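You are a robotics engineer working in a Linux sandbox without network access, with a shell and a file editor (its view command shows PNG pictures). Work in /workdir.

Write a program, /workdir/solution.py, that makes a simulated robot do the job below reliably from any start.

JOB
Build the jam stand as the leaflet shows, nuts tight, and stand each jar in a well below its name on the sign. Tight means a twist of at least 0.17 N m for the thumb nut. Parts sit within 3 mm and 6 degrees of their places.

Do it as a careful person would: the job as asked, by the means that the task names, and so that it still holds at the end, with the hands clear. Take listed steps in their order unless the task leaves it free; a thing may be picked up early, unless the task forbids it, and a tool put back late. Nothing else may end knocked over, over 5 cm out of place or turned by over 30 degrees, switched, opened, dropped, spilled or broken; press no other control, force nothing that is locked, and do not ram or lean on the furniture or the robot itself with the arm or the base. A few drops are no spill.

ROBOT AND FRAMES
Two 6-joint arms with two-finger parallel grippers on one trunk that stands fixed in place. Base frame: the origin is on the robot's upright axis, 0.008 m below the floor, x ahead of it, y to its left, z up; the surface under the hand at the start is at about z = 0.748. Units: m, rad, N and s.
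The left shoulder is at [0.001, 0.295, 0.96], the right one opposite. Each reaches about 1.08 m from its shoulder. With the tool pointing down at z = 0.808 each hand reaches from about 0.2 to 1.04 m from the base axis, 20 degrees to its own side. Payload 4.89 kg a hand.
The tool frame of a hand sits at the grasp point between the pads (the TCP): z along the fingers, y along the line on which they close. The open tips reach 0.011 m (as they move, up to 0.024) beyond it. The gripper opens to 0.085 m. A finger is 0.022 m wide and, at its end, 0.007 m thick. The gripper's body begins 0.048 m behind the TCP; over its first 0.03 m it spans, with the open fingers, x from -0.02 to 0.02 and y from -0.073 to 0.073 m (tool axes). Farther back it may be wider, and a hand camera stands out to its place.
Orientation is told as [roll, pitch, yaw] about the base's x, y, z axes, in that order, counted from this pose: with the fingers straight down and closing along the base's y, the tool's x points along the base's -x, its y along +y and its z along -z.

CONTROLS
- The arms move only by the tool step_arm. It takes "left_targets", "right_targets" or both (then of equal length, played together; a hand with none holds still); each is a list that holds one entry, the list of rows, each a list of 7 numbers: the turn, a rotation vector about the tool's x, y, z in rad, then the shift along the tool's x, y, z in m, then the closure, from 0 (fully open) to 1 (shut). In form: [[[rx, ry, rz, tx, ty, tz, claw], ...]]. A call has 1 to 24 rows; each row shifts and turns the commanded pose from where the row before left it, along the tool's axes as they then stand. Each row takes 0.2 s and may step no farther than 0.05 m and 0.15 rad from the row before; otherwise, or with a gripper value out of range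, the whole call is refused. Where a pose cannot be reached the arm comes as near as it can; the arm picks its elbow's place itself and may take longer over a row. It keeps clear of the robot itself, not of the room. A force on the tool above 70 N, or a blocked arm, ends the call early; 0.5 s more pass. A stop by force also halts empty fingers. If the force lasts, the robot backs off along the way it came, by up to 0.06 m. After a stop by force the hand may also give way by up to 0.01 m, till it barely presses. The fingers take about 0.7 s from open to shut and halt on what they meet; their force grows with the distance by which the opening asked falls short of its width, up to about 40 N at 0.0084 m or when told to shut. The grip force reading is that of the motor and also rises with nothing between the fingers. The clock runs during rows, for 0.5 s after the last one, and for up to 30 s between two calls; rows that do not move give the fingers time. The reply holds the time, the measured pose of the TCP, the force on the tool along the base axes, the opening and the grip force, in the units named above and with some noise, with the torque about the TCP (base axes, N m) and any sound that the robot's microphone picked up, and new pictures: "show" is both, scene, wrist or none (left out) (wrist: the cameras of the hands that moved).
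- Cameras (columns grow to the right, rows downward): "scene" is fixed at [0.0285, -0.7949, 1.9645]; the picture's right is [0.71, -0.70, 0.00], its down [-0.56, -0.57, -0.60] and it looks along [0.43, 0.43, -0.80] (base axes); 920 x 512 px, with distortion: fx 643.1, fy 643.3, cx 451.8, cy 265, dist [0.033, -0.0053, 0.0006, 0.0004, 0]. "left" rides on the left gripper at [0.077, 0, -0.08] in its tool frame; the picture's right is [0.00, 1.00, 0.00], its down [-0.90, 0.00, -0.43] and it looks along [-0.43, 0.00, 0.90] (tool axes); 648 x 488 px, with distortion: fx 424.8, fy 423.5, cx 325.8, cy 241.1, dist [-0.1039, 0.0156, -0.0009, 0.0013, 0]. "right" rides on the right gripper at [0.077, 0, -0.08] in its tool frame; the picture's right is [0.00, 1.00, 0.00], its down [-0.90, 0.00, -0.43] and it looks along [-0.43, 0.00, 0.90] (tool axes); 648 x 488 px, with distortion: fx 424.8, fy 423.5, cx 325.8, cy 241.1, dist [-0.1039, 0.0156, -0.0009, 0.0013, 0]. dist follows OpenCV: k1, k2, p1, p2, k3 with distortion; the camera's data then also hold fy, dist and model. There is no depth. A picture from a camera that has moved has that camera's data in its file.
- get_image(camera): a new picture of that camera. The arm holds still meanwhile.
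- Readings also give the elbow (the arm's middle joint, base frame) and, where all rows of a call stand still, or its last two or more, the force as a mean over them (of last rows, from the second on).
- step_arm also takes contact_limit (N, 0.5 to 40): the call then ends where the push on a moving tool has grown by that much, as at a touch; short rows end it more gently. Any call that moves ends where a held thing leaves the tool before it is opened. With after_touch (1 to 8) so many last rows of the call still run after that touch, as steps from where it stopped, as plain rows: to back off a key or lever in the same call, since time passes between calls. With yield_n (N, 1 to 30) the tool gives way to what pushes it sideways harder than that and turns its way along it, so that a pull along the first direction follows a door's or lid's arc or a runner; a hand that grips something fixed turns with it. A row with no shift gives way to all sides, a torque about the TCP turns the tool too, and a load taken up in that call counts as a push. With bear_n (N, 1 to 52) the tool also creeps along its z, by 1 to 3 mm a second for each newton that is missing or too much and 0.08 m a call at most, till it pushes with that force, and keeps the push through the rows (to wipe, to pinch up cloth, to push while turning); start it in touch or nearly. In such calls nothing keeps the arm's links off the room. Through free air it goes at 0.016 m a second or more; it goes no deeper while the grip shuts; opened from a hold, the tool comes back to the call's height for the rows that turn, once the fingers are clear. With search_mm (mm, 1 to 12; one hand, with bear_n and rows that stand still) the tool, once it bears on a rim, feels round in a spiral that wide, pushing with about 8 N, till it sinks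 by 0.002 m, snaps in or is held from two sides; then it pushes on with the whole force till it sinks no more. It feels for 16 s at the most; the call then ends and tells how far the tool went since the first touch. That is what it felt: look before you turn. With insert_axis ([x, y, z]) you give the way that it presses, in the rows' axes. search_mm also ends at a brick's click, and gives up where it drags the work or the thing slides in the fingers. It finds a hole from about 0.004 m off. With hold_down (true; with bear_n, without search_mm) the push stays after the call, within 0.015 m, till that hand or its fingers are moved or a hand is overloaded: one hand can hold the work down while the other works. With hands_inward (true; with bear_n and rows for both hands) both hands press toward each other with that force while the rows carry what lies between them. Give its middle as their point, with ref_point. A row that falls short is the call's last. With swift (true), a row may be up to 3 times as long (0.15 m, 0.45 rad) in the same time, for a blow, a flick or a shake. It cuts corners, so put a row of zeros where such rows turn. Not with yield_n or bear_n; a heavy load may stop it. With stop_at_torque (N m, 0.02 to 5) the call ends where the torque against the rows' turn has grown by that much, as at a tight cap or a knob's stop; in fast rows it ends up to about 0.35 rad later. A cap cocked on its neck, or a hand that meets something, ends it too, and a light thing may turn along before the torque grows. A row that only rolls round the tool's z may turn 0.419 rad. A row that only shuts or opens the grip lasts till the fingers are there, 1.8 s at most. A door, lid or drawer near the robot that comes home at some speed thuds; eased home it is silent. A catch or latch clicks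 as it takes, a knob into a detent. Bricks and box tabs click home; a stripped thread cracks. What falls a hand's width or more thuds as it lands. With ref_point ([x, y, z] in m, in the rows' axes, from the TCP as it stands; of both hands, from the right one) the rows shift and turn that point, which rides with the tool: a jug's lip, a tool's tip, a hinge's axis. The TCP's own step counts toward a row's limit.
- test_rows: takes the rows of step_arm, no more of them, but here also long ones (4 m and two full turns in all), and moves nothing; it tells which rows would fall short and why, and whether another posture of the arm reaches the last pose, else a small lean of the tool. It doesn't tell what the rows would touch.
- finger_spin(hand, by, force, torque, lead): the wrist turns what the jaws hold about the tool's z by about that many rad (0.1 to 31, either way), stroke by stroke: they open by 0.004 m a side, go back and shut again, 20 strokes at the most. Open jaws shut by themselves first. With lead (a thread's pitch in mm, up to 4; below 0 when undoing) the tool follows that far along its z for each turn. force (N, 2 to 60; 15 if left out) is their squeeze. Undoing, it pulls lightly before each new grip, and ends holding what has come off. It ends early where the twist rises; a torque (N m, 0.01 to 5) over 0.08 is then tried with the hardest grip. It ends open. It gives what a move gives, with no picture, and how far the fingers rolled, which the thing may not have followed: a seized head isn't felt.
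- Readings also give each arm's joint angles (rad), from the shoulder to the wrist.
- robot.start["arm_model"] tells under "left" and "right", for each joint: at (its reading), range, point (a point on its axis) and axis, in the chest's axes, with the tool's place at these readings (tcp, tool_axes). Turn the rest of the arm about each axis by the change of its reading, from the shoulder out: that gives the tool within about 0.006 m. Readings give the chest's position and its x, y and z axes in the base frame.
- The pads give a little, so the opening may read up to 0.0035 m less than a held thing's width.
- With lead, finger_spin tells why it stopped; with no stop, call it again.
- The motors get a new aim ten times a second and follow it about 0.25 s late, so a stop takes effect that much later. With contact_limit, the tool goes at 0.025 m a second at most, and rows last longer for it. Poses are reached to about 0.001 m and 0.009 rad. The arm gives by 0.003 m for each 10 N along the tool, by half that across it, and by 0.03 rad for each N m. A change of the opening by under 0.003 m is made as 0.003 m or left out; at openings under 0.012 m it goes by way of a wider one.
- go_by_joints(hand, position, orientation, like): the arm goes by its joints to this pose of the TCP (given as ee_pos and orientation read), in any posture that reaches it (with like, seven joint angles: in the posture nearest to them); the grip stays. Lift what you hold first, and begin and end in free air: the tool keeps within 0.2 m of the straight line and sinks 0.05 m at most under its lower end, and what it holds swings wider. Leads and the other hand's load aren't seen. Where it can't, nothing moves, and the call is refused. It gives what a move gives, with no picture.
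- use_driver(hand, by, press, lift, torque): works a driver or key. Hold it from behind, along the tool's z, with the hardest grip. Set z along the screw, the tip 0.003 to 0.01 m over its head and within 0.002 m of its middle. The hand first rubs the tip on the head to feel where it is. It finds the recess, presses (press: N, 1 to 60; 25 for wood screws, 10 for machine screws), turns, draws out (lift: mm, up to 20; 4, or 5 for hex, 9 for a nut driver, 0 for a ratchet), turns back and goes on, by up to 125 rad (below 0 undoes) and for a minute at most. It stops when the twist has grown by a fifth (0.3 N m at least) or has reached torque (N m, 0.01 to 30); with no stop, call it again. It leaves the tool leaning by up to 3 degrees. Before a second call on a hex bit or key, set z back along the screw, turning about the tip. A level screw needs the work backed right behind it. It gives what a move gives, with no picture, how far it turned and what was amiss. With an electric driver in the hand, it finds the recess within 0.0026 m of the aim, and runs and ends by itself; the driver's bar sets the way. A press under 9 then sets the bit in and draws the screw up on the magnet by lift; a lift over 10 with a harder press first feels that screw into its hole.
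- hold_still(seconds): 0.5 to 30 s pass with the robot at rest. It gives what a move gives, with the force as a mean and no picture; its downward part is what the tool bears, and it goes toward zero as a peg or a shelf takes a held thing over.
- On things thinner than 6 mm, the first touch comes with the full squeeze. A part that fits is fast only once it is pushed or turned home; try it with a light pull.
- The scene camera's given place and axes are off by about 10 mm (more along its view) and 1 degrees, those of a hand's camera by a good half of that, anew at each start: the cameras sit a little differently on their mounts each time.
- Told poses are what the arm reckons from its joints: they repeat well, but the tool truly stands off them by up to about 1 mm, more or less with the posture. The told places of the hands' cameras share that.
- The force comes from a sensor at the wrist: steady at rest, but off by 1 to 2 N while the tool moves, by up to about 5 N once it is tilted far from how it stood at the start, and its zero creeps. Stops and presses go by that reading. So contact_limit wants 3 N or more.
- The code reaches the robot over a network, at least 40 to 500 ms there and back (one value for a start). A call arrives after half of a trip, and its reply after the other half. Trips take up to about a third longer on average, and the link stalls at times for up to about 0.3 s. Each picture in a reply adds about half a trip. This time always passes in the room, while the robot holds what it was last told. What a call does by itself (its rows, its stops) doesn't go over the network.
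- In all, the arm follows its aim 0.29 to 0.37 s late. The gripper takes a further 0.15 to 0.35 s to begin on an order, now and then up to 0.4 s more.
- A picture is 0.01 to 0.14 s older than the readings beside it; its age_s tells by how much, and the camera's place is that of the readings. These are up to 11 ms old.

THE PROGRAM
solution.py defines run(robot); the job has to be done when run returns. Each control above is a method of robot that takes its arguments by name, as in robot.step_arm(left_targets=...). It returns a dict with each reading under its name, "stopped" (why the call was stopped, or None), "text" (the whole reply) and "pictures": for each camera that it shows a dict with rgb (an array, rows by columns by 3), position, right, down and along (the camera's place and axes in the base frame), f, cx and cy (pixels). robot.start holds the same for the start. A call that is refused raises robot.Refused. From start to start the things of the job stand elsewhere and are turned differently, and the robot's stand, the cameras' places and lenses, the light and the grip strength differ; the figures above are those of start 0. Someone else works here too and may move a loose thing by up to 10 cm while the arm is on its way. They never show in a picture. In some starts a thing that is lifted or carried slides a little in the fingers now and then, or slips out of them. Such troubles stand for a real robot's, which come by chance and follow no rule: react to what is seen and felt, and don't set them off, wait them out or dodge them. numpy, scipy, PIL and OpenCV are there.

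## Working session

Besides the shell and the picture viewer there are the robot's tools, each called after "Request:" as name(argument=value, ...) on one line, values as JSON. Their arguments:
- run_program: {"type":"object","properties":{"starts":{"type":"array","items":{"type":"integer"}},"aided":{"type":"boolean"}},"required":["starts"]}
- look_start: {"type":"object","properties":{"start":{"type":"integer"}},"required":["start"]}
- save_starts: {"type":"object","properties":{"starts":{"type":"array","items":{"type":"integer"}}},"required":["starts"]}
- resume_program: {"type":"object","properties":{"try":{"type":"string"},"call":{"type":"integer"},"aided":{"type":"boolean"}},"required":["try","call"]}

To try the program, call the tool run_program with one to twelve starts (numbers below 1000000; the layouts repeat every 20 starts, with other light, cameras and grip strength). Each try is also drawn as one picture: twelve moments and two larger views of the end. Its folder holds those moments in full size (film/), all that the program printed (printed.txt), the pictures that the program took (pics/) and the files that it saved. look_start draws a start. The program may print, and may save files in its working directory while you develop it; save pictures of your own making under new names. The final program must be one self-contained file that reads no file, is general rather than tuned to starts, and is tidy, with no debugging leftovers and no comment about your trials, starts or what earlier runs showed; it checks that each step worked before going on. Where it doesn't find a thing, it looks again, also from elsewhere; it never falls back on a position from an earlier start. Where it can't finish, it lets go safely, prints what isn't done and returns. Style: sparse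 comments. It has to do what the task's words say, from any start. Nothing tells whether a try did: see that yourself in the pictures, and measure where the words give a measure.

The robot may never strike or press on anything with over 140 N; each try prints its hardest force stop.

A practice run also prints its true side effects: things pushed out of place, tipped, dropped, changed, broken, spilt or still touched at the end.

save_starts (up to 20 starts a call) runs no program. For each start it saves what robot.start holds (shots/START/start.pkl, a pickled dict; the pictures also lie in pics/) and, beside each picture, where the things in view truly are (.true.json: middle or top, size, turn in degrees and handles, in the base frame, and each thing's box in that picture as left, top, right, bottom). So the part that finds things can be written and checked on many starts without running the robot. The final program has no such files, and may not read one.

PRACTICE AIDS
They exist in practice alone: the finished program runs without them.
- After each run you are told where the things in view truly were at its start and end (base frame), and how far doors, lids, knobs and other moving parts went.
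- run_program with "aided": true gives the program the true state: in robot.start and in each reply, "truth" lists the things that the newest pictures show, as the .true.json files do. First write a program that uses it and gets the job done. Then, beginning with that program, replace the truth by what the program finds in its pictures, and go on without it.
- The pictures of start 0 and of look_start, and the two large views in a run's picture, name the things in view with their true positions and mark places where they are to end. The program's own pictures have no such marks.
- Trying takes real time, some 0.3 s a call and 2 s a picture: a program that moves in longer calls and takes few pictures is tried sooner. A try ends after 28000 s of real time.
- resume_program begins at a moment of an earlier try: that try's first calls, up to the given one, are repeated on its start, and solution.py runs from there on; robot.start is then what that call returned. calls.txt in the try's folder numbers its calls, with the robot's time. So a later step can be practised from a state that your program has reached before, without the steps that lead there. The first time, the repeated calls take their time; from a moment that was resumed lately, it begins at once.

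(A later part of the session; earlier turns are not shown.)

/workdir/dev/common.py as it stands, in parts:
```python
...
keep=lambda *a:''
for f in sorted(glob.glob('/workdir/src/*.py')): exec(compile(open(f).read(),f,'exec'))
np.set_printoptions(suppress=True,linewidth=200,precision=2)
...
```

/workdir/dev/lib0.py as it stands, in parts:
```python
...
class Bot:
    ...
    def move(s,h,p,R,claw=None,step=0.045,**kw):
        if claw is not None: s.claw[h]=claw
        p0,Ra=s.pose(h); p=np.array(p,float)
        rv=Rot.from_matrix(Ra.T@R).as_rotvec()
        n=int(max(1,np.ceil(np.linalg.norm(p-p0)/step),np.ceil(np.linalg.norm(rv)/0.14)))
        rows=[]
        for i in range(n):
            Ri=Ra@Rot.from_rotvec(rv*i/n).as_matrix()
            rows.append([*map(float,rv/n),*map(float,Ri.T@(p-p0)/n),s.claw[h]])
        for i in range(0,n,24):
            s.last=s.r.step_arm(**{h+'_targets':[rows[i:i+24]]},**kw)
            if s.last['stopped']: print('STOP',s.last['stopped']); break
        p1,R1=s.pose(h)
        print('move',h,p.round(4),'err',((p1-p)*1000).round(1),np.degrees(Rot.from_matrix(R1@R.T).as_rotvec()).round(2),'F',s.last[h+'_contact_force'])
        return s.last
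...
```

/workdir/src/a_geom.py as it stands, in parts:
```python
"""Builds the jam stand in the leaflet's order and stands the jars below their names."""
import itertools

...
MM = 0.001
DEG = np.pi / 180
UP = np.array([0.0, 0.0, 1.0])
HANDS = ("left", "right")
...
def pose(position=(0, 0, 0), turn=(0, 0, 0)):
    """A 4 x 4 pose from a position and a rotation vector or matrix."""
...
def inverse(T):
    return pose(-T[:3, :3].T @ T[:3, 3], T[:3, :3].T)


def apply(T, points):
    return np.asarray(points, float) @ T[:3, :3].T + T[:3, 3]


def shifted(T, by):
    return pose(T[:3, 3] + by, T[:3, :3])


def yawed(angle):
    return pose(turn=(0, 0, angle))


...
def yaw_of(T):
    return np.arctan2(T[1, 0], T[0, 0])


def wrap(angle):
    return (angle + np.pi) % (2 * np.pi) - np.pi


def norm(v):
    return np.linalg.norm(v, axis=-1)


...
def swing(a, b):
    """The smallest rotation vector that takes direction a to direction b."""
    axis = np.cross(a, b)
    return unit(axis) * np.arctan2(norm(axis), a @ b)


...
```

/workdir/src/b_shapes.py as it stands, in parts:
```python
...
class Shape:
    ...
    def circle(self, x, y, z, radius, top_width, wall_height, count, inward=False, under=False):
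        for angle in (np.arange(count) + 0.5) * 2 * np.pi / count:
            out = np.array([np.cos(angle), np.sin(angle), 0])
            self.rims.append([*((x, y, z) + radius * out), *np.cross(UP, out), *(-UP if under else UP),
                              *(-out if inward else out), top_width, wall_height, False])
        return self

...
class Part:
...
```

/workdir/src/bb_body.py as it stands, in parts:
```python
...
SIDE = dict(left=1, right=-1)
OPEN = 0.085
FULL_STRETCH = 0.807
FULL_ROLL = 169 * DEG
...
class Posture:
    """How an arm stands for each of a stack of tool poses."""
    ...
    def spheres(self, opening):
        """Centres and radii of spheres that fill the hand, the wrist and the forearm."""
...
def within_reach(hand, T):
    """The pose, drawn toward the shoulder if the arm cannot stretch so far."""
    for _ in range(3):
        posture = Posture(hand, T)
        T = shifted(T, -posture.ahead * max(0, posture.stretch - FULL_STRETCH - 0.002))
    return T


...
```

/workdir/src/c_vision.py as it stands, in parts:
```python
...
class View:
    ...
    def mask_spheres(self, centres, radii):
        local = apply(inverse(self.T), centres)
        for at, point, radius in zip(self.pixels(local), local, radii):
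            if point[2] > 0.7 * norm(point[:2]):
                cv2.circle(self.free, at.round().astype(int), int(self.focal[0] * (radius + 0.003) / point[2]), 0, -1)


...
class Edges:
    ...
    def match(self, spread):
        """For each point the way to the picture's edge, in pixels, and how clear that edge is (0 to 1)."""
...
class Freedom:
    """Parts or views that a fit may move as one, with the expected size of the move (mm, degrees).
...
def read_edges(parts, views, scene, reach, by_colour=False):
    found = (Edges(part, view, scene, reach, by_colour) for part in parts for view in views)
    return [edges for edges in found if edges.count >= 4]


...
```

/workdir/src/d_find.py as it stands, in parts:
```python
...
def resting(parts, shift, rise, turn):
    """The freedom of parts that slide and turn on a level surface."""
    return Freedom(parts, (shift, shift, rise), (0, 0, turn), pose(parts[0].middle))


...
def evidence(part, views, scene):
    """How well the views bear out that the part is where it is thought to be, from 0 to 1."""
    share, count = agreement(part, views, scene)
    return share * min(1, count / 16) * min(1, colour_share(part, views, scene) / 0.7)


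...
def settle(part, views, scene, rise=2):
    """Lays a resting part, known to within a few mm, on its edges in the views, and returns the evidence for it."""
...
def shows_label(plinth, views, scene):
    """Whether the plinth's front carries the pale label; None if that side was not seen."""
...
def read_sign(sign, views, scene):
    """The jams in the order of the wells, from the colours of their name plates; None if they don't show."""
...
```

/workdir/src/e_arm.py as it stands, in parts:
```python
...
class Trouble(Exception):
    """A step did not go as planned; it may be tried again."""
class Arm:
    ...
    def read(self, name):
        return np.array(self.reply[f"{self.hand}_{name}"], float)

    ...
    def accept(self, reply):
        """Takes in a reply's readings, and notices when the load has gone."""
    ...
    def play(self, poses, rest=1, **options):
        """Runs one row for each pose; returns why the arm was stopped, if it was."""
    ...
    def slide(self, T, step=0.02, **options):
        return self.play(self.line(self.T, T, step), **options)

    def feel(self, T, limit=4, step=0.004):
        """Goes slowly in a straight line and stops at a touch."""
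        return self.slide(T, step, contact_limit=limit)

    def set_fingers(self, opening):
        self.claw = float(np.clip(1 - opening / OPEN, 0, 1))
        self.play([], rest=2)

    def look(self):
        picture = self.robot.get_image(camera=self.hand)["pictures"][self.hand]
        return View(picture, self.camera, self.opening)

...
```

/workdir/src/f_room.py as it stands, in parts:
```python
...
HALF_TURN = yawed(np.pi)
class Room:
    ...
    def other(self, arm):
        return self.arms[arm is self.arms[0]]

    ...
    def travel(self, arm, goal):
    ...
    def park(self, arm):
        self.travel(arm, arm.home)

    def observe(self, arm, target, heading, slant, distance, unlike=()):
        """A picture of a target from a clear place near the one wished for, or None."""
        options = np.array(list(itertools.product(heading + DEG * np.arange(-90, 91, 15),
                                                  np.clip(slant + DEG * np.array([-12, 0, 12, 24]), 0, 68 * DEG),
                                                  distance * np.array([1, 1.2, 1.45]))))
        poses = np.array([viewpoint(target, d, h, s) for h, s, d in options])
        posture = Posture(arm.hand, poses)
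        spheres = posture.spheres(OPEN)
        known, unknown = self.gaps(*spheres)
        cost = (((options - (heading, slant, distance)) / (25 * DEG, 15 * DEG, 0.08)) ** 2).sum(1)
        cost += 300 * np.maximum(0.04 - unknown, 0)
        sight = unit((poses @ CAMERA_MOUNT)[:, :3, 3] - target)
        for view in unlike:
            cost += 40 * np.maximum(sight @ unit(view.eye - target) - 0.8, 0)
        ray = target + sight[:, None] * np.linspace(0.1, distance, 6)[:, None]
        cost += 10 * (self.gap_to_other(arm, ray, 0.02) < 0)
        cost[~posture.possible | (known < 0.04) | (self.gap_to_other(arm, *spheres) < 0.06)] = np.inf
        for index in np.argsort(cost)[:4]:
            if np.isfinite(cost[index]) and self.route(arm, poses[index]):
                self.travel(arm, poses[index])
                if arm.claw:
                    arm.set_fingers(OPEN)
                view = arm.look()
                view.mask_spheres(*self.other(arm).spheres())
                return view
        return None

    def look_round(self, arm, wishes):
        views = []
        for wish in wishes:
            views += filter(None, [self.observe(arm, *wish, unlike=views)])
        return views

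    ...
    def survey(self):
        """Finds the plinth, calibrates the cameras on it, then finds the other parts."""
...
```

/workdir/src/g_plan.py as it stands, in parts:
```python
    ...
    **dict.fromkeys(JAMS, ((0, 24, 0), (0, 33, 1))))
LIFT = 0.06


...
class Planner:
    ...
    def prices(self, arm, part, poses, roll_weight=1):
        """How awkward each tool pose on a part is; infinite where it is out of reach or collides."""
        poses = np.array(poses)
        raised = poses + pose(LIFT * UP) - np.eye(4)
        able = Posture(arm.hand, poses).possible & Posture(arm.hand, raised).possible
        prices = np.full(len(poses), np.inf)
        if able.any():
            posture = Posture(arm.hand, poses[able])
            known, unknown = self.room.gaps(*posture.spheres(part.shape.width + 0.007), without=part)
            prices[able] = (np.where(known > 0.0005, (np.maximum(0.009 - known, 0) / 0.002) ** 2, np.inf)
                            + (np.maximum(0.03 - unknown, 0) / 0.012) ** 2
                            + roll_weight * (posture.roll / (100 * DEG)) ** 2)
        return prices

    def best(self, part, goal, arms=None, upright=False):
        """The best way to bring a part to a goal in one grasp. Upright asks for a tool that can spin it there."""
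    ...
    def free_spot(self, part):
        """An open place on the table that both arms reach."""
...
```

```bash
cd /workdir && python - <<'E'
s=open('/workdir/src/bb_body.py').read()
s=s.replace("FULL_STRETCH = 0.807","FULL_STRETCH = 0.8135").replace("posture.stretch - FULL_STRETCH - 0.002","posture.stretch - FULL_STRETCH")
open('/workdir/src/bb_body.py','w').write(s)
s=open('/workdir/src/g_plan.py').read()
s=s.replace("LIFT = 0.06\n","ENTRY = dict(cheek=0.012, rail=0.027, sign=0.027, shelf=0.022, nut=0.008, **dict.fromkeys(JAMS, 0.008))\n")
s=s.replace('''        raised = poses + pose(LIFT * UP) - np.eye(4)
        able = Posture(arm.hand, poses).possible & Posture(arm.hand, raised).possible
''','''        able = Posture(arm.hand, pose((ENTRY[part.kind] + 0.006) * UP) @ poses).possible
''')
s=s.replace('''            prices[able] = (np''','''            strain = Posture(arm.hand, pose(0.08 * UP) @ poses[able]).stretch - 0.8
            prices[able] = (np''')
s=s.replace("/ 0.012) ** 2\n","/ 0.012) ** 2 + (np.maximum(strain, 0) / 0.012) ** 2\n")
open('/workdir/src/g_plan.py','w').write(s)
s=open('/workdir/src/f_room.py').read()
s=s.replace("cost[~posture.possible | (known","cost[~posture.possible | (posture.stretch > 0.806) | (known")
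open('/workdir/src/f_room.py','w').write(s)
E
cat > src/h_job.py <<'E'


# ---------------------------------------------------------------- handling one part

class Handler:
    def __init__(self, room):
        self.room = room

    def pick(self, plan):
        room, arm, part = self.room, plan.arm, plan.part
        room.park(room.other(arm))
        gape = part.shape.width + 0.008
        arm.set_fingers(gape)
        room.travel(arm, shifted(part.T @ plan.pick @ plan.grip, 0.06 * UP))
        before, views = part.T, [arm.look()]
        score = settle(part, views, room.scene, rise=0.2)
        note("pick", part.kind, arm.hand, "evidence %.2f" % score, (part.T - before)[:3, 3] / MM)
        if score < 0.5 or norm(part.T[:3, 3] - before[:3, 3]) > 0.005:
            raise Trouble(f"the {part.kind} is not where it was")
        goal = part.T @ plan.pick @ plan.grip
        arm.slide(shifted(goal, 0.045 * UP))
        if arm.feel(goal, 6) and arm.T[2, 3] > goal[2, 3] + 0.003:
            note(arm.T[:3, 3] - goal[:3, 3], arm.reply["text"])
            raise Trouble(f"the fingers met something on the way to the {part.kind}")
        arm.set_fingers(0)
        note("  closed", arm.opening, arm.read("contact_force"), arm.read("moment"), arm.read("grip_force"))
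        if abs(arm.opening - part.shape.width + 0.001) > 0.0035:
            raise Trouble(f"the fingers did not close on the {part.kind}")
        grip = inverse(part.T @ plan.pick) @ arm.T
        grip = pose(grip[:3, 3] * (1, 0, 1), swing(grip[:3, 1], plan.grip[:3, 1])) @ pose(turn=grip[:3, :3])
        arm.load, arm.grip = part, grip
        stopped = arm.feel(shifted(arm.T, 0.025 * (part.T @ plan.pick)[:3, 2]), 15)
        note("  lifted", stopped, arm.opening, arm.read("contact_force"), arm.read("moment"))

    def gauge(self, arm, own, others):
        """Measures where the load is in the fingers, together with the stand below it."""
        room, load = self.room, arm.load
        stand, views = list(room.stand.values()), [own, *others]
        pads = arm.T @ pose((0, 0, 0.012))
        before, base = load.T, room.plinth.T
        freedoms = [Freedom([load], (2, 0.3, 1), (0.3, 2, 0.3), pads), Freedom([own, load], 0.5, 0.05, pads),
                    resting(stand, 1, 0, 0.3)] + [Freedom([view], 0.5, 0.05) for view in others]
        fit(stand + [load], views, freedoms, room.scene, (2, 1, 0.4))
        arm.grip = inverse(load.T) @ arm.T
        note("  gauge", len(views), *[f.spent * f.sigma / np.repeat([MM, DEG], 3) for f in freedoms[:3]],
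             "ev %.2f %.2f" % (evidence(load, views, room.scene), evidence(room.plinth, views, room.scene)))
        note(show(load.kind, views, stand + [load], room.scene))

    def miss(self, arm, goal):
        """How far the load's ends are off the vertical through their places."""
        length = 0 if arm.load.shape.round else arm.load.shape.high[0]
        ends = [(-length, 0, 0), (length, 0, 0)]
        return (apply(arm.load.T, ends) - apply(goal, ends))[:, :2] @ goal[:2, :2]

    def trim(self, arm, goal):
        """Brings the load to a pose more exactly than one move does: the arm stops on a coarse grid of its own."""
        rng = np.random.default_rng(0)
        for attempt in range(8):
            target = goal @ arm.grip
            kick = shifted(target @ pose(turn=rng.normal(size=3) * 0.008), (*rng.normal(size=2) * MM, 0.003))
            arm.play([kick, kick, target], rest=1)
            miss = self.miss(arm, goal)
            if abs(miss).max() < (0.25 + 0.04 * attempt) * MM:
                break
        note("  trim", attempt + 1, miss.ravel() / MM)

    def put(self, plan, place):
        room, arm, part = self.room, plan.arm, plan.part
        helper, entry = room.other(arm), ENTRY[part.kind]
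        room.travel(arm, shifted(place() @ plan.put @ arm.grip, (entry + 0.012) * UP))
        others = []
        if not part.shape.round:
            s, goal = helper.side, place()
            end = goal[:3, 3] + 0.09 * s * goal[1, 0] * goal[:3, 0] + 0.02 * UP
            facing = wrap(2 * yaw_of(room.plinth.T)) / 2
            others = room.look_round(helper, [(end, facing - s * 25 * DEG, 50 * DEG, 0.33),
                                              (end, facing - s * 88 * DEG, 45 * DEG, 0.3)])
        self.gauge(arm, arm.look(), others)
        goal = place() @ plan.put
        arm.slide(shifted(goal @ arm.grip, (entry + 0.005) * UP))
        self.trim(arm, shifted(goal, (entry + 0.003) * UP))
        stopped = arm.feel(shifted(arm.T, -(entry + 0.006) * UP), 5, 0.002)
        note("  lowered", bool(stopped), (part.T[2, 3] - goal[2, 3]) / MM, self.miss(arm, goal).ravel() / MM,
             arm.read("contact_force"), arm.read("moment"), sounds(arm.reply))
        if part.kind == "nut":
            for _ in range(4):
                load, arm.load = part, None
                arm.accept(arm.robot.finger_spin(hand=arm.hand, by=31, force=15, torque=0.25, lead=1))
                note("  spin", ((arm.T @ inverse(arm.grip))[2, 3] - goal[2, 3]) / MM, arm.reply["stopped"], arm.reply["text"])
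                if arm.reply["stopped"]:
                    break
        elif part.T[2, 3] - goal[2, 3] > 0.002:
            arm.play([], rest=2, bear_n=10, search_mm=2, insert_axis=[*map(float, -arm.T[2, :3])])
            note("  searched", (part.T[2, 3] - goal[2, 3]) / MM, self.miss(arm, goal).ravel() / MM, arm.reply["text"])
        arm.load = None
        arm.set_fingers(part.shape.width + 0.008)
        arm.slide(shifted(arm.T, 0.06 * UP), 0.01)
        part.T = place()
        views = [arm.look()]
        if others:
            views.append(helper.look())
            views[-1].mask_spheres(*arm.spheres())
        stand = list(room.stand.values())
        freedoms = [resting([part], 0.5, 0.5, 0.2), resting(stand + [part], 1, 0, 0.3)]
        fit(stand + [part], views, freedoms + [Freedom([view], 0.5, 0.05) for view in views], room.scene, (2, 1, 0.4))
        note("  placed", *[f.spent * f.sigma / np.repeat([MM, DEG], 3) for f in freedoms], "ev %.2f" % evidence(part, views, room.scene))


# ---------------------------------------------------------------- the job

class Job:
    def __init__(self, robot):
        self.room = Room(robot)
        self.planner, self.handler = Planner(self.room), Handler(self.room)
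        self.jams = None

    def prepare(self):
        room = self.room
        views = room.survey()
        sign = next(part for part in room.loose if part.kind == "sign")
        arm = room.arms[int(sign.T[1, 3] < 0)]
        if sign.T[0, 1] > 0:
            sign.T = sign.T @ HALF_TURN
        views += room.look_round(arm, [(sign.middle, yaw_of(sign.T) - np.pi / 2, 40 * DEG, 0.33)])
        self.jams = read_sign(sign, views, room.scene)
        if not shows_label(room.plinth, views, room.scene):
            room.plinth.T = room.plinth.T @ HALF_TURN
        for part in room.loose:
            if part.kind in ("sign", "cheek"):
                room.racks.append(Part(part.kind + " rack", part.T @ pose((0, 0.02 * (part.kind == "sign"), -0.005))))

    def slot(self, side):
        plinth = self.room.plinth.T
        return plinth @ pose(np.array([0, SIDE[side] * np.sign(plinth[1, 1]) * SPAN, 20 - SLOT[2]]) * MM)

    def on_cheek(self, side, x, z):
        return self.room.stand[f"{side} cheek"].T @ pose(np.array([x, 0, z]) * MM)

    def across(self, x, z):
        a, b = (self.on_cheek(side, x, z)[:3, 3] for side in HANDS)
        along = (a - b) * np.sign(self.room.plinth.T[1, 1])
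        return pose((a + b) / 2) @ yawed(np.arctan2(along[1], along[0]))

    def well(self, level, x):
        return self.room.stand[f"{level} shelf"].T @ pose(np.array([x, 0, 14 - WELL[1]]) * MM)

    def steps(self):
        """The leaflet's steps: a name, the kind of part, and a function that tells its place."""
        steps = [(f"{side} cheek", "cheek", partial(self.slot, side)) for side in HANDS]
        sunk = NOTCH[2] + HALVING[1]
        steps.append(("rail", "rail", partial(self.across, -NOTCH[0], STEPS[0] - sunk)))
        for level, x, z in zip(("lower", "upper"), STUDS, STEPS):
            steps.append((f"{level} shelf", "shelf", partial(self.across, x, z)))
            steps += [(f"{level} {side} nut", "nut", partial(self.on_cheek, side, x, z + 14)) for side in HANDS]
        steps.append(("sign", "sign", partial(self.across, NOTCH[0], 135 - sunk)))
        for level in ("upper", "lower"):
            steps += [(f"{level} {jam} jar", jam, partial(self.well, level, x)) for jam, x in zip(self.jams, WELLS)]
        return steps

    def install(self, name, kind, place):
        room, planner = self.room, self.planner
        parts = [part for part in room.loose if part.kind == kind]
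        plan = min(planner.best(part, place(), upright=kind == "nut") for part in parts)
        if plan.cost > 40:
            spot = self.slot("right") if kind == "cheek" else planner.free_spot(parts[0])
            plan = min(planner.best(part, spot) for part in parts)
            self.handler.pick(plan)
            arm = plan.arm
            room.travel(arm, shifted(spot @ plan.put @ arm.grip, 0.015 * UP))
            arm.feel(shifted(arm.T, -0.025 * UP))
            arm.load = None
            arm.set_fingers(plan.part.shape.width + 0.008)
            arm.slide(shifted(arm.T, 0.04 * UP))
            plan.part.T = pose((*plan.part.T[:2, 3], room.floor)) @ yawed(yaw_of(plan.part.T))
            plan = planner.best(plan.part, place(), upright=kind == "nut")
        note("==", name, plan.arm.hand, "cost %.1f tilt %.0f" % (plan.cost, np.arcsin(plan.grip[2, 0]) / DEG), "t", plan.arm.reply["time"])
        self.handler.pick(plan)
        self.handler.put(plan, place)
        room.loose.remove(plan.part)
        room.stand[name] = plan.part


def run(robot):
    job = Job(robot)
    job.prepare()
    for step in job.steps():
        note(checkpoint(job, step[0]))
        if step[0] not in job.room.stand:
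            job.install(*step)
    for arm in job.room.arms:
        job.room.park(arm)
E
sed -i 's/^import itertools$/import itertools\nfrom functools import partial/' src/a_geom.py
cat > dev/hooks.py <<'E'


# ================= development hooks
import pickle, base64, zlib, traceback, time as _time, re as _re
np.set_printoptions(suppress=True, linewidth=250, precision=2)
_log = []
_calls = [0]
def note(*a):
    if a == (None,): return
    with open("log.txt", "a") as f: print(*[round(float(x), 4) if isinstance(x, (float, np.floating)) else x for x in a], file=f)
def keep(name, data):
    pickle.dump(data, open(name + ".pkl", "wb"))
def sounds(reply):
    return " | ".join(l for l in reply["text"].splitlines() if not _re.match(r"(time|left_|right_|chest)", l))
def show(name, views, parts, scene):
    ims = []
    for view in views:
        im = cv2.resize(view.rgb[:, :, ::-1], None, fx=1.5, fy=1.5, interpolation=cv2.INTER_CUBIC); sc = 1.5
        cs, _ = cv2.findContours(cv2.resize(view.free, None, fx=sc, fy=sc), cv2.RETR_LIST, cv2.CHAIN_APPROX_NONE); cv2.drawContours(im, cs, -1, (255, 255, 0), 1)
        for e in read_edges(parts, [view], scene, 0):
            miss, clear = e.match(1.5)
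            for p, m, c in zip(e.at, miss, clear):
                cv2.circle(im, tuple(((p + 0.5) * sc * 16 - 8).round().astype(int).tolist()), 20, (0, 255, 0) if abs(m) < 1 and c > 0.25 else (255, 0, 255), -1, cv2.LINE_AA, 4)
        ims.append(im[::-1, ::-1])
    cv2.imwrite("v%04d_%s.jpg" % (_calls[0], name), np.hstack(ims))
class _Stop(BaseException): pass
def checkpoint(job, name):
    r = job.room
    if name in r.stand: return
    ser = lambda p: (p.kind, p.T)
    state = dict(calls=_calls[0], table=r.table, floor=r.floor, clutter=r.clutter.data.astype("f2"), stand={k: ser(p) for k, p in r.stand.items()}, loose=[ser(p) for p in r.loose],
                 racks=[ser(p) for p in r.racks], jams=job.jams, arms=[(vars(a.camera), a.claw, {k: v for k, v in a.reply.items() if k not in ("pictures", "arm_model", "truth")}) for a in r.arms])
    keep("state_" + name.replace(" ", "_"), state)
    if name == STOP_AT: raise _Stop()
    return "-- %s call %d cpu %.0f" % (name, _calls[0], _time.process_time())
class _Robot:
    def __init__(self, robot): self._r = robot; self.start = robot.start; self.Refused = robot.Refused
    def __getattr__(self, name):
        f = getattr(self._r, name)
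        def call(**kw):
            _calls[0] += 1
            r = f(**kw)
            if name != "get_image":
                h = kw.get("hand") or ("left" if "left_targets" in kw else "right")
                with open("trace.txt", "a") as t:
                    print(_calls[0], name, h, r.get("time"), {k: (len(v[0]) if "targets" in k else v) for k, v in kw.items()}, *[r.get(h + "_" + k) for k in ("ee_pos", "orientation", "contact_force", "moment", "opening")], sounds(r), file=t)
            return r
        return call
_run = run
def run(robot):
    robot = _Robot(robot)
    if STATE:
        state = pickle.loads(zlib.decompress(base64.b64decode(STATE)))
        _calls[0] = state["calls"]
        fake = dict(position=np.zeros(3), right=np.eye(3)[0], down=np.eye(3)[1], along=np.eye(3)[2])
        robot.start = dict(state["arms"][0][2], pictures=dict(left=fake, right=fake))
        def prepare(job):
            r = job.room
            r.table, r.floor, r.clutter, job.jams = state["table"], state["floor"], KDTree(state["clutter"].astype(float)), state["jams"]
            r.stand = {k: Part(*p) for k, p in state["stand"].items()}; r.loose = [Part(*p) for p in state["loose"]]; r.racks = [Part(*p) for p in state["racks"]]
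            for a, (cam, claw, reply) in zip(r.arms, state["arms"]): vars(a.camera).update(cam); a.claw = claw; a.reply = reply
        Job.prepare = prepare
    try:
        _run(robot)
    except _Stop: pass
    except Exception:
        note(traceback.format_exc()); print(traceback.format_exc()[-300:])
E
cat > build.py <<'E'
# build.py [final] [stop=<step name>] [state=<file>] [extra=<file>]
import sys,glob,re,base64,zlib,pickle,ast
src=''.join(open(f).read() for f in sorted(glob.glob('/workdir/src/*.py')))
o=dict(a.split('=') for a in sys.argv[1:] if '=' in a)
if 'final' in sys.argv:
    L=src.split('\n'); drop=set()
    for n in ast.walk(ast.parse(src)):
        if isinstance(n,ast.Expr) and isinstance(n.value,ast.Call) and getattr(n.value.func,'id','')=='note': drop|=set(range(n.lineno-1,n.end_lineno))
    src='\n'.join(l for i,l in enumerate(L) if i not in drop)
else:
    st=base64.b64encode(zlib.compress(open(o['state'],'rb').read())).decode() if 'state' in o else ''
    if st: print('resume at call',pickle.load(open(o['state'],'rb'))['calls'])
    src+=open('/workdir/dev/hooks.py').read()+'\nSTOP_AT=%r\nSTATE=%r\n'%(o.get('stop','').replace('_',' '),st)
    if 'extra' in o: src+=open(o['extra']).read()
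compile(src,'solution.py','exec'); open('/workdir/solution.py','w').write(src); print(src.count('\n'),'lines')
E
python build.py stop=lower_right_nut; (for i in $(seq 20); do sleep 20; ps -eo pid,rss,pcpu,cmd --sort=-rss | head -5 | cut -c1-150; done > /tmp/ps.txt 2>&1 &)
```

```text
1422 lines
```

Request:
run_program(starts=[0,3,13])

```text
start 0: the program ran to its end; ended at 483 s after 176 calls; force stops 0; side effects: none; picture: runs/009_start0/film.png
truly, at the start (base frame, m): stand plinth middle [0.731, -0.108, 0.759], turned -80.0 degrees; stepped cheek middle [0.74, -0.422, 0.821], turned -123.0 degrees; stepped cheek middle [0.77, -0.377, 0.821], turned -123.0 degrees; cross rail middle [0.474, -0.068, 0.766], turned -91.0 degrees; jam sign middle [0.514, -0.068, 0.796], turned -91.0 degrees; jar shelf middle [0.702, 0.13, 0.755], turned -3.0 degrees; jar shelf middle [0.76, 0.363, 0.755], turned 106.0 degrees; gooseberry jar middle [0.479, -0.32, 0.772], turned 98.0 degrees; apricot jar middle [0.517, -0.57, 0.772], turned 154.0 degrees; strawberry jar middle [0.5, -0.399, 0.772], turned -168.0 degrees; blackberry jar middle [0.575, -0.343, 0.772], turned 24.0 degrees; blackberry jar middle [0.622, -0.581, 0.772], turned -113.0 degrees; strawberry jar middle [0.579, -0.421, 0.772], turned -55.0 degrees; apricot jar middle [0.858, -0.535, 0.772], turned 174.0 degrees; gooseberry jar middle [0.728, -0.569, 0.772], turned 174.0 degrees; thumb nut middle [0.505, 0.402, 0.756], turned 73.0 degrees
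truly, at the end (base frame, m): stand plinth middle [0.732, -0.108, 0.759], turned -80.0 degrees; stepped cheek middle [0.707, 0.025, 0.824], turned -80.0 degrees; stepped cheek middle [0.755, -0.233, 0.824], turned -80.0 degrees; cross rail middle [0.657, -0.12, 0.799], turned -79.0 degrees; jam sign middle [0.513, -0.068, 0.796], turned -90.0 degrees; jar shelf middle [0.678, -0.113, 0.828], turned -79.0 degrees; jar shelf middle [0.76, 0.363, 0.755], turned 106.0 degrees; gooseberry jar middle [0.479, -0.32, 0.772], turned 98.0 degrees; apricot jar middle [0.517, -0.57, 0.772], turned 154.0 degrees; strawberry jar middle [0.5, -0.399, 0.772], turned -168.0 degrees; blackberry jar middle [0.575, -0.343, 0.772], turned 24.0 degrees; blackberry jar middle [0.622, -0.581, 0.772], turned -113.0 degrees; strawberry jar middle [0.579, -0.421, 0.772], turned -55.0 degrees; apricot jar middle [0.858, -0.535, 0.772], turned 174.0 degrees; gooseberry jar middle [0.728, -0.569, 0.772], turned 174.0 degrees; thumb nut middle [0.505, 0.402, 0.756], turned 73.0 degrees

start 3: the program ran to its end; ended at 399 s after 142 calls; force stops 0; side effects: none; picture: runs/009_start3/film.png
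truly, at the start (base frame, m): stand plinth middle [0.743, -0.017, 0.747], turned -90.0 degrees; stepped cheek middle [0.767, -0.276, 0.809], turned -90.0 degrees; stepped cheek middle [0.767, -0.222, 0.809], turned -90.0 degrees; cross rail middle [0.541, 0.0, 0.755], turned -85.0 degrees; jam sign middle [0.58, 0.004, 0.784], turned -85.0 degrees; jar shelf middle [0.689, 0.208, 0.744], turned -4.0 degrees; jar shelf middle [0.666, 0.328, 0.744], turned -1.0 degrees; gooseberry jar middle [0.53, -0.201, 0.761], turned 42.0 degrees; apricot jar middle [0.586, -0.284, 0.761], turned -16.0 degrees; strawberry jar middle [0.581, -0.456, 0.761], turned 142.0 degrees; blackberry jar middle [0.711, -0.346, 0.761], turned -81.0 degrees; blackberry jar middle [0.481, -0.421, 0.761], turned 93.0 degrees; strawberry jar middle [0.616, -0.373, 0.761], turned 73.0 degrees; apricot jar middle [0.86, -0.397, 0.761], turned 29.0 degrees; gooseberry jar middle [0.685, -0.442, 0.761], turned -34.0 degrees; thumb nut middle [0.625, 0.486, 0.745], turned 104.0 degrees
truly, at the end (base frame, m): stand plinth middle [0.745, -0.017, 0.747], turned -91.0 degrees; stepped cheek middle [0.747, 0.115, 0.813], turned -91.0 degrees; stepped cheek middle [0.742, -0.147, 0.812], turned -91.0 degrees; cross rail middle [0.668, -0.014, 0.787], turned -91.0 degrees; jam sign middle [0.579, 0.004, 0.784], turned -85.0 degrees; jar shelf middle [0.634, 0.221, 0.744], turned 4.0 degrees; jar shelf middle [0.666, 0.328, 0.744], turned -1.0 degrees; gooseberry jar middle [0.53, -0.201, 0.761], turned 42.0 degrees; apricot jar middle [0.586, -0.284, 0.761], turned -16.0 degrees; strawberry jar middle [0.581, -0.456, 0.761], turned 142.0 degrees; blackberry jar middle [0.711, -0.346, 0.761], turned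 -81.0 degrees; blackberry jar middle [0.481, -0.421, 0.761], turned 93.0 degrees; strawberry jar middle [0.616, -0.373, 0.761], turned 73.0 degrees; apricot jar middle [0.86, -0.397, 0.761], turned 29.0 degrees; gooseberry jar middle [0.685, -0.442, 0.761], turned -34.0 degrees; thumb nut middle [0.625, 0.486, 0.745], turned 104.0 degrees
ets": [rows[first:first + 24]]}, **options)):
       ~~~~~~~~~~~^^^^^^^^^^^^^^^^^^^^^^^^^^^^^^^^^^^^^^^^^^^^^^^^^^^^^^^^^^^^^^^^^^^^^^^^^^^^^^^^^^^^^^
  File "solution.py", line 873, in accept
    raise Trouble(f"the {kind} is not in the fingers")
<run_path>.Trouble: the shelf is not in the fingers

start 13: the program ran to its end; ended at 531 s after 175 calls; force stops 0; side effects: none; picture: runs/009_start13/film.png
truly, at the start (base frame, m): stand plinth middle [0.701, -0.023, 0.756], turned -91.0 degrees; stepped cheek middle [0.706, -0.299, 0.818], turned -77.0 degrees; stepped cheek middle [0.694, -0.246, 0.818], turned -77.0 degrees; cross rail middle [0.489, -0.09, 0.764], turned -86.0 degrees; jam sign middle [0.529, -0.087, 0.793], turned -86.0 degrees; jar shelf middle [0.599, 0.203, 0.753], turned 6.0 degrees; jar shelf middle [0.608, 0.295, 0.753], turned 0.0 degrees; gooseberry jar middle [0.448, -0.277, 0.77], turned -96.0 degrees; apricot jar middle [0.439, -0.191, 0.77], turned 173.0 degrees; strawberry jar middle [0.508, -0.368, 0.77], turned 87.0 degrees; blackberry jar middle [0.612, -0.41, 0.77], turned -8.0 degrees; blackberry jar middle [0.589, -0.523, 0.77], turned -169.0 degrees; strawberry jar middle [0.719, -0.512, 0.77], turned 84.0 degrees; apricot jar middle [0.686, -0.373, 0.77], turned -1.0 degrees; gooseberry jar middle [0.852, -0.384, 0.77], turned -30.0 degrees; thumb nut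 middle [0.634, 0.436, 0.754], turned 96.0 degrees
truly, at the end (base frame, m): stand plinth middle [0.701, -0.023, 0.756], turned -91.0 degrees; stepped cheek middle [0.698, -0.154, 0.821], turned 89.0 degrees; stepped cheek middle [0.704, 0.106, 0.821], turned 89.0 degrees; cross rail middle [0.777, -0.029, 0.802], turned -91.0 degrees; jam sign middle [0.528, -0.087, 0.793], turned -86.0 degrees; jar shelf middle [0.599, 0.203, 0.753], turned 6.0 degrees; jar shelf middle [0.756, -0.026, 0.819], turned -91.0 degrees; gooseberry jar middle [0.448, -0.277, 0.77], turned -96.0 degrees; strawberry jar middle [0.508, -0.368, 0.77], turned 87.0 degrees; blackberry jar middle [0.612, -0.41, 0.77], turned -8.0 degrees; blackberry jar middle [0.589, -0.523, 0.77], turned -169.0 degrees; strawberry jar middle [0.719, -0.512, 0.77], turned 84.0 degrees; apricot jar middle [0.686, -0.373, 0.77], turned -1.0 degrees; gooseberry jar middle [0.852, -0.384, 0.77], turned -30.0 degrees; thumb nut middle [0.738, 0.102, 0.833], turned -54.0 degrees; thumb nut middle [0.431, 0.467, 0.754], turned -116.0 degrees
```

```bash
cd /workdir; wc -l src/*; tail -5 /tmp/ps.txt; for s in 0 3 13; do echo "#### $s"; grep -v -e '^  find' -e '^survey' -e '^right_' -e '^left_[joe]' -e '^chest' -e '^  File' -e '^    ' runs/009_start$s/log.txt | cut -c1-260; done
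```

```text
   82 src/a_geom.py
  174 src/b_shapes.py
   92 src/bb_body.py
  291 src/c_vision.py
  199 src/d_find.py
   72 src/e_arm.py
  154 src/f_room.py
   97 src/g_plan.py
  191 src/h_job.py
 1352 total
  PID   RSS %CPU CMD
#### 0
  sign ('strawberry', 'apricot', 'gooseberry', 'blackberry') [[0.86, 0.12, 0.0, 0.0], [0.0, 0.86, 0.0, 0.0], [0.0, 0.0, 0.82, 0.0], [0.04, 0.0, 0.0, 0.81]]
  label 2.5054
-- left cheek call 46 cpu 32
== left cheek right cost 0.1 tilt 0 t 124.9
pick cheek right evidence 1.00 [ 1.06 -0.26 -0.22]
  closed 0.012 [0.8 0.4 0.8] [-0.03  0.12  0.01] 39.8
  lifted None 0.012 [ 0.5  0.6 -1.3] [-0.09  0.09 -0.01]
  gauge 3 [ 1.01  0.19 -0.2  -0.06  0.07 -0.04] [ 0.23  0.01  0.11 -0.    0.01  0.  ] [-0.21 -0.47  0.    0.    0.   -0.05] ev 0.93 0.87
  trim 2 [ 0.22 -0.22  0.22 -0.2 ]
  lowered True 0.0505 [ 0.83 -0.01  0.83 -0.35] [ 1.3  0.6 -0.9] [-0.07  0.13  0.01] right joints allow a turn about the tool's z of: [2.793, -3.316] | stopped in row 13 (right hand): the force on the tool changed by as much as was asked; the commanded pose no
  placed [ 0.37  0.06  0.25  0.    0.   -0.03] [ 0.12 -0.17  0.    0.    0.   -0.04] ev 0.98
-- right cheek call 68 cpu 33
== right cheek right cost 0.1 tilt 0 t 171.9
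pick cheek right evidence 0.95 [ 0.84 -0.12 -0.19]
  closed 0.012 [0.1 0.7 0.6] [-0.05  0.02  0.01] 39.6
  lifted None 0.012 [ 0.1 -0.1 -1.5] [ 0.01  0.03 -0.01]
  gauge 3 [ 0.26  0.46 -0.7  -0.03  0.02  0.07] [ 0.35 -0.04  0.2   0.01  0.01 -0.01] [-0.17  0.41  0.    0.    0.    0.09] ev 0.93 0.94
  trim 8 [ 0.45 -0.24  0.44 -0.88]
  lowered True 0.1251 [ 0.49 -0.06  0.48 -0.89] [-0.5  0.9  0.9] [-0.12 -0.02  0.01] right joints allow a turn about the tool's z of: [3.142, -2.967] | stopped in row 12 (right hand): the force on the tool changed by as much as was asked; the commanded pose no
  placed [ 0.22 -0.01 -0.03  0.    0.   -0.18] [ 0.2  -0.01  0.    0.    0.   -0.01] ev 0.96
-- rail call 97 cpu 35
== rail left cost 15.7 tilt 0 t 208.0
pick rail left evidence 0.88 [-0.15  1.52 -0.09]
  closed 0.008 [ 0.  -0.2  0.7] [ 0.02 -0.03  0.01] 39.1
  lifted None 0.008 [0.7 0.7 0.1] [-0.08  0.1  -0.02]
  gauge 3 [-0.97  0.08 -0.15 -0.05 -0.03  0.13] [ 0.23  0.21  0.04 -0.01  0.   -0.01] [0.04 0.06 0.   0.   0.   0.  ] ev 0.94 0.76
  trim 8 [ 1.25  0.17  1.24 -0.16]
  lowered True 13.3628 [ 0.75 -0.2   0.75 -0.53] [0.7 0.1 1.3] [ 0.17  0.12 -0.01] left joints allow a turn about the tool's z of: [2.094, -3.84] | stopped in row 13 (left hand): the force on the tool changed by as much as was asked; the commanded pose now lie
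  searched 5.7025 [ 3.67 -0.5   2.93  0.6 ] time: 290.8
left_contact_force: [1.2, 0.6, 1.3]
left_mean force: [0.09, -0.41, 6.74]
left_moment: [0.02, 0.13, 0.03]
left_grip_force: 39.8
left joints allow a turn about the tool's z of: [2.094, -3.84]
the left tool went since the first touch: [0.0004, 0.0005, -0.0078]
stopped in row 2 (left hand): it sank and bears again, or is held from two sides; the commanded pose is now the measured one
  placed [ 0.03 -0.12  0.08  0.    0.    0.  ] [-0.16 -0.82  0.    0.    0.    0.11] ev 0.97
-- lower shelf call 127 cpu 36
== lower shelf left cost 0.2 tilt 0 t 295.0
pick shelf left evidence 1.00 [-0.28 -0.02  0.04]
  closed 0.058 [ 0.  -0.8  0.5] [0.04 0.   0.02] 39.4
  lifted None 0.058 [ 0.   0.1 -0.8] [-0.01  0.01  0.01]
  gauge 3 [-0.1   0.11  0.64 -0.04  0.22 -0.13] [-0.12 -0.    0.31 -0.01 -0.01 -0.  ] [ 0.19 -0.03  0.    0.    0.    0.06] ev 0.93 0.71
  trim 8 [-0.08  0.82 -0.09 -0.02]
  lowered True 16.6819 [ 0.03  1.2  -0.01  0.36] [-0.3  0.7  1. ] [-0.07 -0.02  0.01] left joints allow a turn about the tool's z of: [2.094, -3.84] | stopped in row 9 (left hand): the force on the tool changed by as much as was asked; the commanded pose now l
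  searched 16.779 [-0.99 -2.6  -1.03  2.27] time: 369.3
left_contact_force: [3.3, 0.2, 7.5]
left_mean force: [-1.52, 0.67, 7.09]
left_moment: [-0.03, -0.01, -0.88]
left_grip_force: 39.4
left joints allow a turn about the tool's z of: [2.094, -3.84]
the left tool went since the first touch: [-0.0012, 0.0013, 0.0001]
  placed [-0.14 -0.11  0.03  0.    0.    0.11] [-0.14 -0.3   0.    0.    0.    0.07] ev 0.40
-- lower left nut call 157 cpu 38
== lower left nut right cost 3.9 tilt 0 t 333.8
pick nut right evidence 1.00 [ 0.53 -0.4   0.06]
  closed 0.0243 [0.6 0.  1.2] [-0.01  0.08  0.01] 39.9
  lifted None 0.0243 [ 0.   0.  -0.5] [0.01 0.01 0.  ]
  gauge 1 [-0.06  0.4  -0.54 -0.02 -0.63  0.01] [ 0.14 -0.16  0.03  0.    0.   -0.  ] [ 0.22  0.82  0.    0.    0.   -0.23] ev 0.78 0.93
  trim 1 [-0.02 -0.23 -0.02 -0.23]
  lowered True 10.2496 [ 0.15 -0.09  0.15 -0.09] [-0.1  0.3  0.5] [-0.01 -0.02  0.  ] right joints allow a turn about the tool's z of: [2.967, -2.967] | stopped in row 5 (right hand): the force on the tool changed by as much as was asked; the commanded pose no
  spin 20.3351 None time: 475.1
left_contact_force: [-0.5, -0.1, 0.9]
left_mean force: [-0.56, -0.26, 0.72]
left_moment: [0.02, -0.07, 0.0]
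left_grip_force: 0.2
fingers rolled: 18.326
strokes: 7
  spin 21.8351 the jaws are shut, and hold nothing time: 478.1
left_contact_force: [-0.6, -0.3, 0.8]
left_mean force: [-0.53, -0.25, 0.72]
left_moment: [0.06, -0.08, 0.0]
left_grip_force: 0.0
fingers rolled: 0.0
strokes: 0
stopped: the jaws are shut, and hold nothing
  placed [-0.06  0.07 -0.01  0.    0.   -0.  ] [ 0.04 -0.08  0.    0.    0.   -0.05] ev 0.01
#### 3
  sign ('strawberry', 'apricot', 'gooseberry', 'blackberry') [[0.88, 0.12, 0.0, 0.0], [0.0, 0.94, 0.0, 0.0], [0.0, 0.0, 0.83, 0.0], [0.0, 0.0, 0.0, 0.88]]
  label 1.9043
-- left cheek call 46 cpu 31
== left cheek right cost 0.1 tilt 0 t 77.9
pick cheek right evidence 1.00 [-0.88  0.51 -0.27]
  closed 0.012 [0.2 0.5 0.6] [-0.07 -0.07  0.02] 30.7
  lifted None 0.012 [-0.7 -0.1  0. ] [ 0.03 -0.1  -0.02]
  gauge 3 [ 0.1  -0.21  0.6   0.14  0.95 -0.07] [-0.32 -0.22 -0.22  0.02 -0.01 -0.01] [-0.14  0.15  0.    0.    0.   -0.01] ev 0.30 0.88
  trim 8 [ 0.43 -0.15  0.43  0.58]
  lowered True 9.1795 [0.82 0.07 0.82 0.61] [-1.9 -0.3  0.6] [ 0.06 -0.26 -0.07] right joints allow a turn about the tool's z of: [2.443, -3.491] | stopped in row 6 (right hand): the force on the tool changed by as much as was asked; the commanded pose now lie
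  searched 7.9097 [ 0.44 -0.52  0.42  1.83] time: 214.6
left_contact_force: [-0.6, 0.7, 0.1]
left_mean force: [-0.52, 0.6, 0.15]
left_moment: [-0.07, -0.1, 0.02]
left_grip_force: 0.1
right joints allow a turn about the tool's z of: [2.443, -3.491]
the right tool went since the first touch: [0.0001, -0.0001, -0.0008]
  placed [-0.14  0.23  0.22  0.    0.   -0.02] [ 1.33  0.42  0.    0.    0.   -0.41] ev 0.64
-- right cheek call 76 cpu 33
== right cheek right cost 0.0 tilt 0 t 219.9
pick cheek right evidence 0.99 [-0.81  0.62 -0.37]
  closed 0.012 [ 0.  -1.3  0. ] [0.12 0.   0.01] 30.9
  lifted None 0.012 [-0.2  0.4 -1.5] [-0.05 -0.02 -0.01]
  gauge 3 [-0.33 -0.15  1.38  0.18  0.23  0.32] [-0.25 -0.31 -0.25 -0.01 -0.01  0.02] [ 0.79 -0.06  0.    0.    0.   -0.2 ] ev 0.51 0.90
  trim 6 [ 0.15 -0.21  0.15  0.41]
  lowered True 15.2922 [ 0.25 -0.21  0.25  0.41] [ 0.1  0.3 -0.8] [-0.05 -0.27 -0.01] right joints allow a turn about the tool's z of: [2.793, -3.142] | stopped in row 4 (right hand): the force on the tool changed by as much as was asked; the commanded pose no
  searched 14.4947 [ 0.28 -1.35  0.27  0.35] time: 288.8
left_contact_force: [-1.5, 1.4, -0.3]
left_mean force: [-1.32, 1.48, -0.07]
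left_moment: [-0.18, -0.21, 0.09]
left_grip_force: 0.1
right joints allow a turn about the tool's z of: [2.793, -3.142]
the right tool went since the first touch: [0.0008, -0.0006, -0.0009]
  placed [0.26 0.2  0.07 0.   0.   0.21] [-0.24 -0.05  0.    0.    0.   -0.05] ev 1.00
-- rail call 103 cpu 34
== rail left cost 16.8 tilt 8 t 255.5
pick rail left evidence 1.00 [ 0.77 -0.57 -0.14]
  closed 0.008 [1.  0.5 0.5] [-0.08  0.1   0.04] 31.1
  lifted None 0.008 [ 0.9  0.1 -0.9] [-0.02  0.13  0.02]
  gauge 3 [ 0.63 -0.01 -0.59  0.06 -0.06 -0.15] [ 0.05 -0.23  0.09  0.01  0.01 -0.  ] [ 0.25 -0.36  0.    0.    0.   -0.05] ev 0.92 0.85
  trim 8 [ 0.32  1.26  0.31 -0.46]
  lowered True 13.5702 [ 0.47  1.5   0.46 -0.5 ] [ 0.2 -0.1  0.5] [0.03 0.03 0.  ] left joints allow a turn about the tool's z of: [1.92, -4.014] | stopped in row 12 (left hand): the force on the tool changed by as much as was asked; the commanded pose now lie
  searched 5.8492 [-2.22 -0.51 -2.26 -0.99] time: 365.8
left_contact_force: [1.0, 0.0, 0.7]
left_mean force: [0.06, -0.16, 7.13]
left_moment: [0.02, 0.0, -0.07]
left_grip_force: 30.9
left joints allow a turn about the tool's z of: [1.92, -4.014]
the left tool went since the first touch: [-0.0016, 0.0033, -0.0079]
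stopped in row 2 (left hand): it sank and bears again, or is held from two sides; the commanded pose is now the measured one
  placed [-0.54  0.01  0.11  0.    0.   -0.08] [-0.55  0.4   0.    0.    0.   -0.05] ev 0.95
-- lower shelf call 133 cpu 36
== lower shelf left cost 0.4 tilt 0 t 370.9
pick shelf left evidence 1.00 [-0.01  0.48  0.35]
  closed 0.058 [ 0.3 -0.3  0.1] [0.   0.03 0.02] 30.5
  lifted None 0.058 [ 0.1 -0.5 -2.2] [ 0.06 -0.08  0.01]
Traceback (most recent call last):
<run_path>.Trouble: the shelf is not in the fingers

#### 13
  sign ('strawberry', 'apricot', 'gooseberry', 'blackberry') [[0.88, 0.12, 0.0, 0.0], [0.0, 0.88, 0.0, 0.0], [0.0, 0.0, 0.83, 0.0], [0.0, 0.0, 0.0, 0.82]]
-- left cheek call 46 cpu 32
== left cheek right cost 2.2 tilt 0 t 131.8
pick cheek right evidence 1.00 [-0.3   0.15  0.17]
  closed 0.012 [ 0.4 -0.5  0.5] [0.07 0.05 0.02] 40.7
  lifted None 0.012 [ 0.  -0.2 -1.2] [ 0.03 -0.02 -0.02]
  gauge 3 [-0.03  0.16 -0.16 -0.02  0.23 -0.02] [-0.14 -0.14  0.03 -0.   -0.01 -0.01] [-0.05 -0.34  0.    0.    0.   -0.08] ev 0.94 0.94
  trim 3 [-0.32  0.32 -0.32  0.27]
  lowered True 0.4579 [-0.32  0.42 -0.32  0.37] [0.5 0.  0.5] [-0.04  0.08  0.02] right joints allow a turn about the tool's z of: [5.585, -0.349] | stopped in row 12 (right hand): the force on the tool changed by as much as was asked; the commanded pose now l
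  placed [ 0.17 -0.21  0.2   0.    0.    0.02] [-0.13 -0.01  0.    0.    0.    0.  ] ev 0.97
-- right cheek call 69 cpu 33
== right cheek right cost 2.8 tilt 0 t 183.8
pick cheek right evidence 1.00 [ 0.07 -0.25 -0.1 ]
  closed 0.012 [0.5 0.9 1.1] [0.   0.08 0.  ] 40.9
  lifted None 0.012 [ 0.   0.1 -1.1] [-0.02  0.01  0.01]
  gauge 3 [-0.65  0.16 -0.14  0.02 -0.03  0.16] [ 0.09 -0.11  0.03  0.01 -0.    0.  ] [-0.18  0.23  0.    0.    0.    0.11] ev 0.97 1.00
  trim 8 [0.36 1.49 0.36 1.32]
  lowered True 0.0251 [0.28 1.01 0.28 0.48] [0.5 0.3 0.5] [ 0.04 -0.1  -0.06] right joints allow a turn about the tool's z of: [2.793, -3.142] | stopped in row 12 (right hand): the force on the tool changed by as much as was asked; the commanded pose now lies 
  placed [-0.22 -0.37 -0.13  0.    0.   -0.03] [-0.11 -0.01  0.    0.    0.   -0.03] ev 0.97
-- rail call 100 cpu 35
== rail left cost 17.2 tilt 8 t 234.6
pick rail left evidence 0.90 [ 0.09  4.49 -0.09]
  closed 0.0081 [0.4 0.2 0. ] [-0.03  0.01  0.02] 40.8
  lifted None 0.0081 [-0.1  0.1 -1.1] [ 0.01 -0.05 -0.03]
  gauge 3 [-1.88  0.24 -1.49 -0.03  0.01  0.05] [-0.03 -0.01 -0.23  0.    0.    0.01] [-0.01 -0.18  0.    0.    0.   -0.1 ] ev 0.81 0.84
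  trim 8 [ 0.06  0.79  0.05 -0.16]
  lowered True 12.3198 [-0.2   0.24 -0.2  -0.42] [ 0.2 -0.3  0.9] [0.02 0.02 0.01] left joints allow a turn about the tool's z of: [1.745, -4.189] | stopped in row 13 (left hand): the force on the tool changed by as much as was asked; the commanded pose now li
  searched 12.1202 [0.68 1.29 0.68 0.54] time: 336.2
left_contact_force: [-3.0, 3.1, 7.5]
left_mean force: [0.3, 0.09, 7.11]
left_moment: [-0.01, 0.1, 0.15]
left_grip_force: 40.8
left joints allow a turn about the tool's z of: [1.745, -4.189]
the left tool went since the first touch: [0.001, -0.0007, -0.0002]
  placed [ 0.61 -0.07  0.03  0.    0.    0.01] [ 0.18 -0.08  0.    0.    0.   -0.01] ev 0.95
-- lower shelf call 130 cpu 36
== lower shelf left cost 0.5 tilt 0 t 341.8
pick shelf left evidence 1.00 [-0.12  0.15  0.37]
  closed 0.058 [0.3 0.4 0. ] [-0.05  0.06  0.  ] 41.0
  lifted None 0.058 [ 0.9 -0.2 -2.2] [ 0.04  0.13 -0.03]
  gauge 3 [ 0.71  0.55  0.42 -0.16  0.15  0.07] [-0.33 -0.05  0.28 -0.   -0.01 -0.  ] [0.31 0.16 0.   0.   0.   0.  ] ev 0.92 0.86
  trim 4 [-0.04 -0.12 -0.04  0.28]
  lowered True 10.8487 [ 0.01 -0.57  0.01  0.42] [-0.2  0.3  0.8] [-0.04  0.01  0.  ] left joints allow a turn about the tool's z of: [1.745, -4.189] | stopped in row 12 (left hand): the force on the tool changed by as much as was asked; the commanded pose now
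  searched 11.0516 [ 0.05 -1.92  0.01  2.68] time: 414.8
left_contact_force: [-3.7, 3.2, 8.0]
left_mean force: [0.14, 0.6, 6.16]
left_moment: [0.01, -0.09, -0.24]
left_grip_force: 40.6
left joints allow a turn about the tool's z of: [1.745, -4.189]
the left tool went since the first touch: [0.0006, -0.0002, -0.0002]
  placed [0.86 0.06 0.22 0.   0.   0.18] [-0.16  0.15  0.    0.    0.    0.18] ev 0.41
-- lower left nut call 157 cpu 38
== lower left nut left cost 4.2 tilt 0 t 420.4
pick nut left evidence 1.00 [ 0.46 -0.04  0.01]
  closed 0.0248 [0.2 0.6 0.5] [-0.06  0.01 -0.01] 40.7
  lifted None 0.0248 [ 0.3 -0.2 -1.1] [ 0.03  0.05 -0.04]
  gauge 1 [ 0.35  0.15 -0.28 -0.01 -0.96 -0.  ] [-0.09  0.04 -0.24 -0.01  0.01 -0.  ] [-0.39 -0.06  0.    0.    0.    0.05] ev 0.53 1.00
  trim 1 [ 0.1 -0.2  0.1 -0.2]
  lowered True 9.7574 [ 0.01 -0.23  0.01 -0.23] [0.9 0.5 0.6] [-0.09  0.11  0.01] left joints allow a turn about the tool's z of: [2.967, -2.967] | stopped in row 5 (left hand): the force on the tool changed by as much as was asked; the commanded pose now lies
  spin 13.8642 the grip shut on nothing time: 526.0
left_contact_force: [0.1, 0.2, 0.0]
left_mean force: [0.3, 0.12, -0.07]
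left_moment: [-0.03, 0.03, -0.03]
left_grip_force: 33.3
fingers rolled: 15.184
strokes: 6
stopped: the grip shut on nothing
  placed [-0.03  0.04 -0.    0.    0.    0.  ] [-0.52  0.12  0.    0.    0.   -0.1 ] ev 0.04
```

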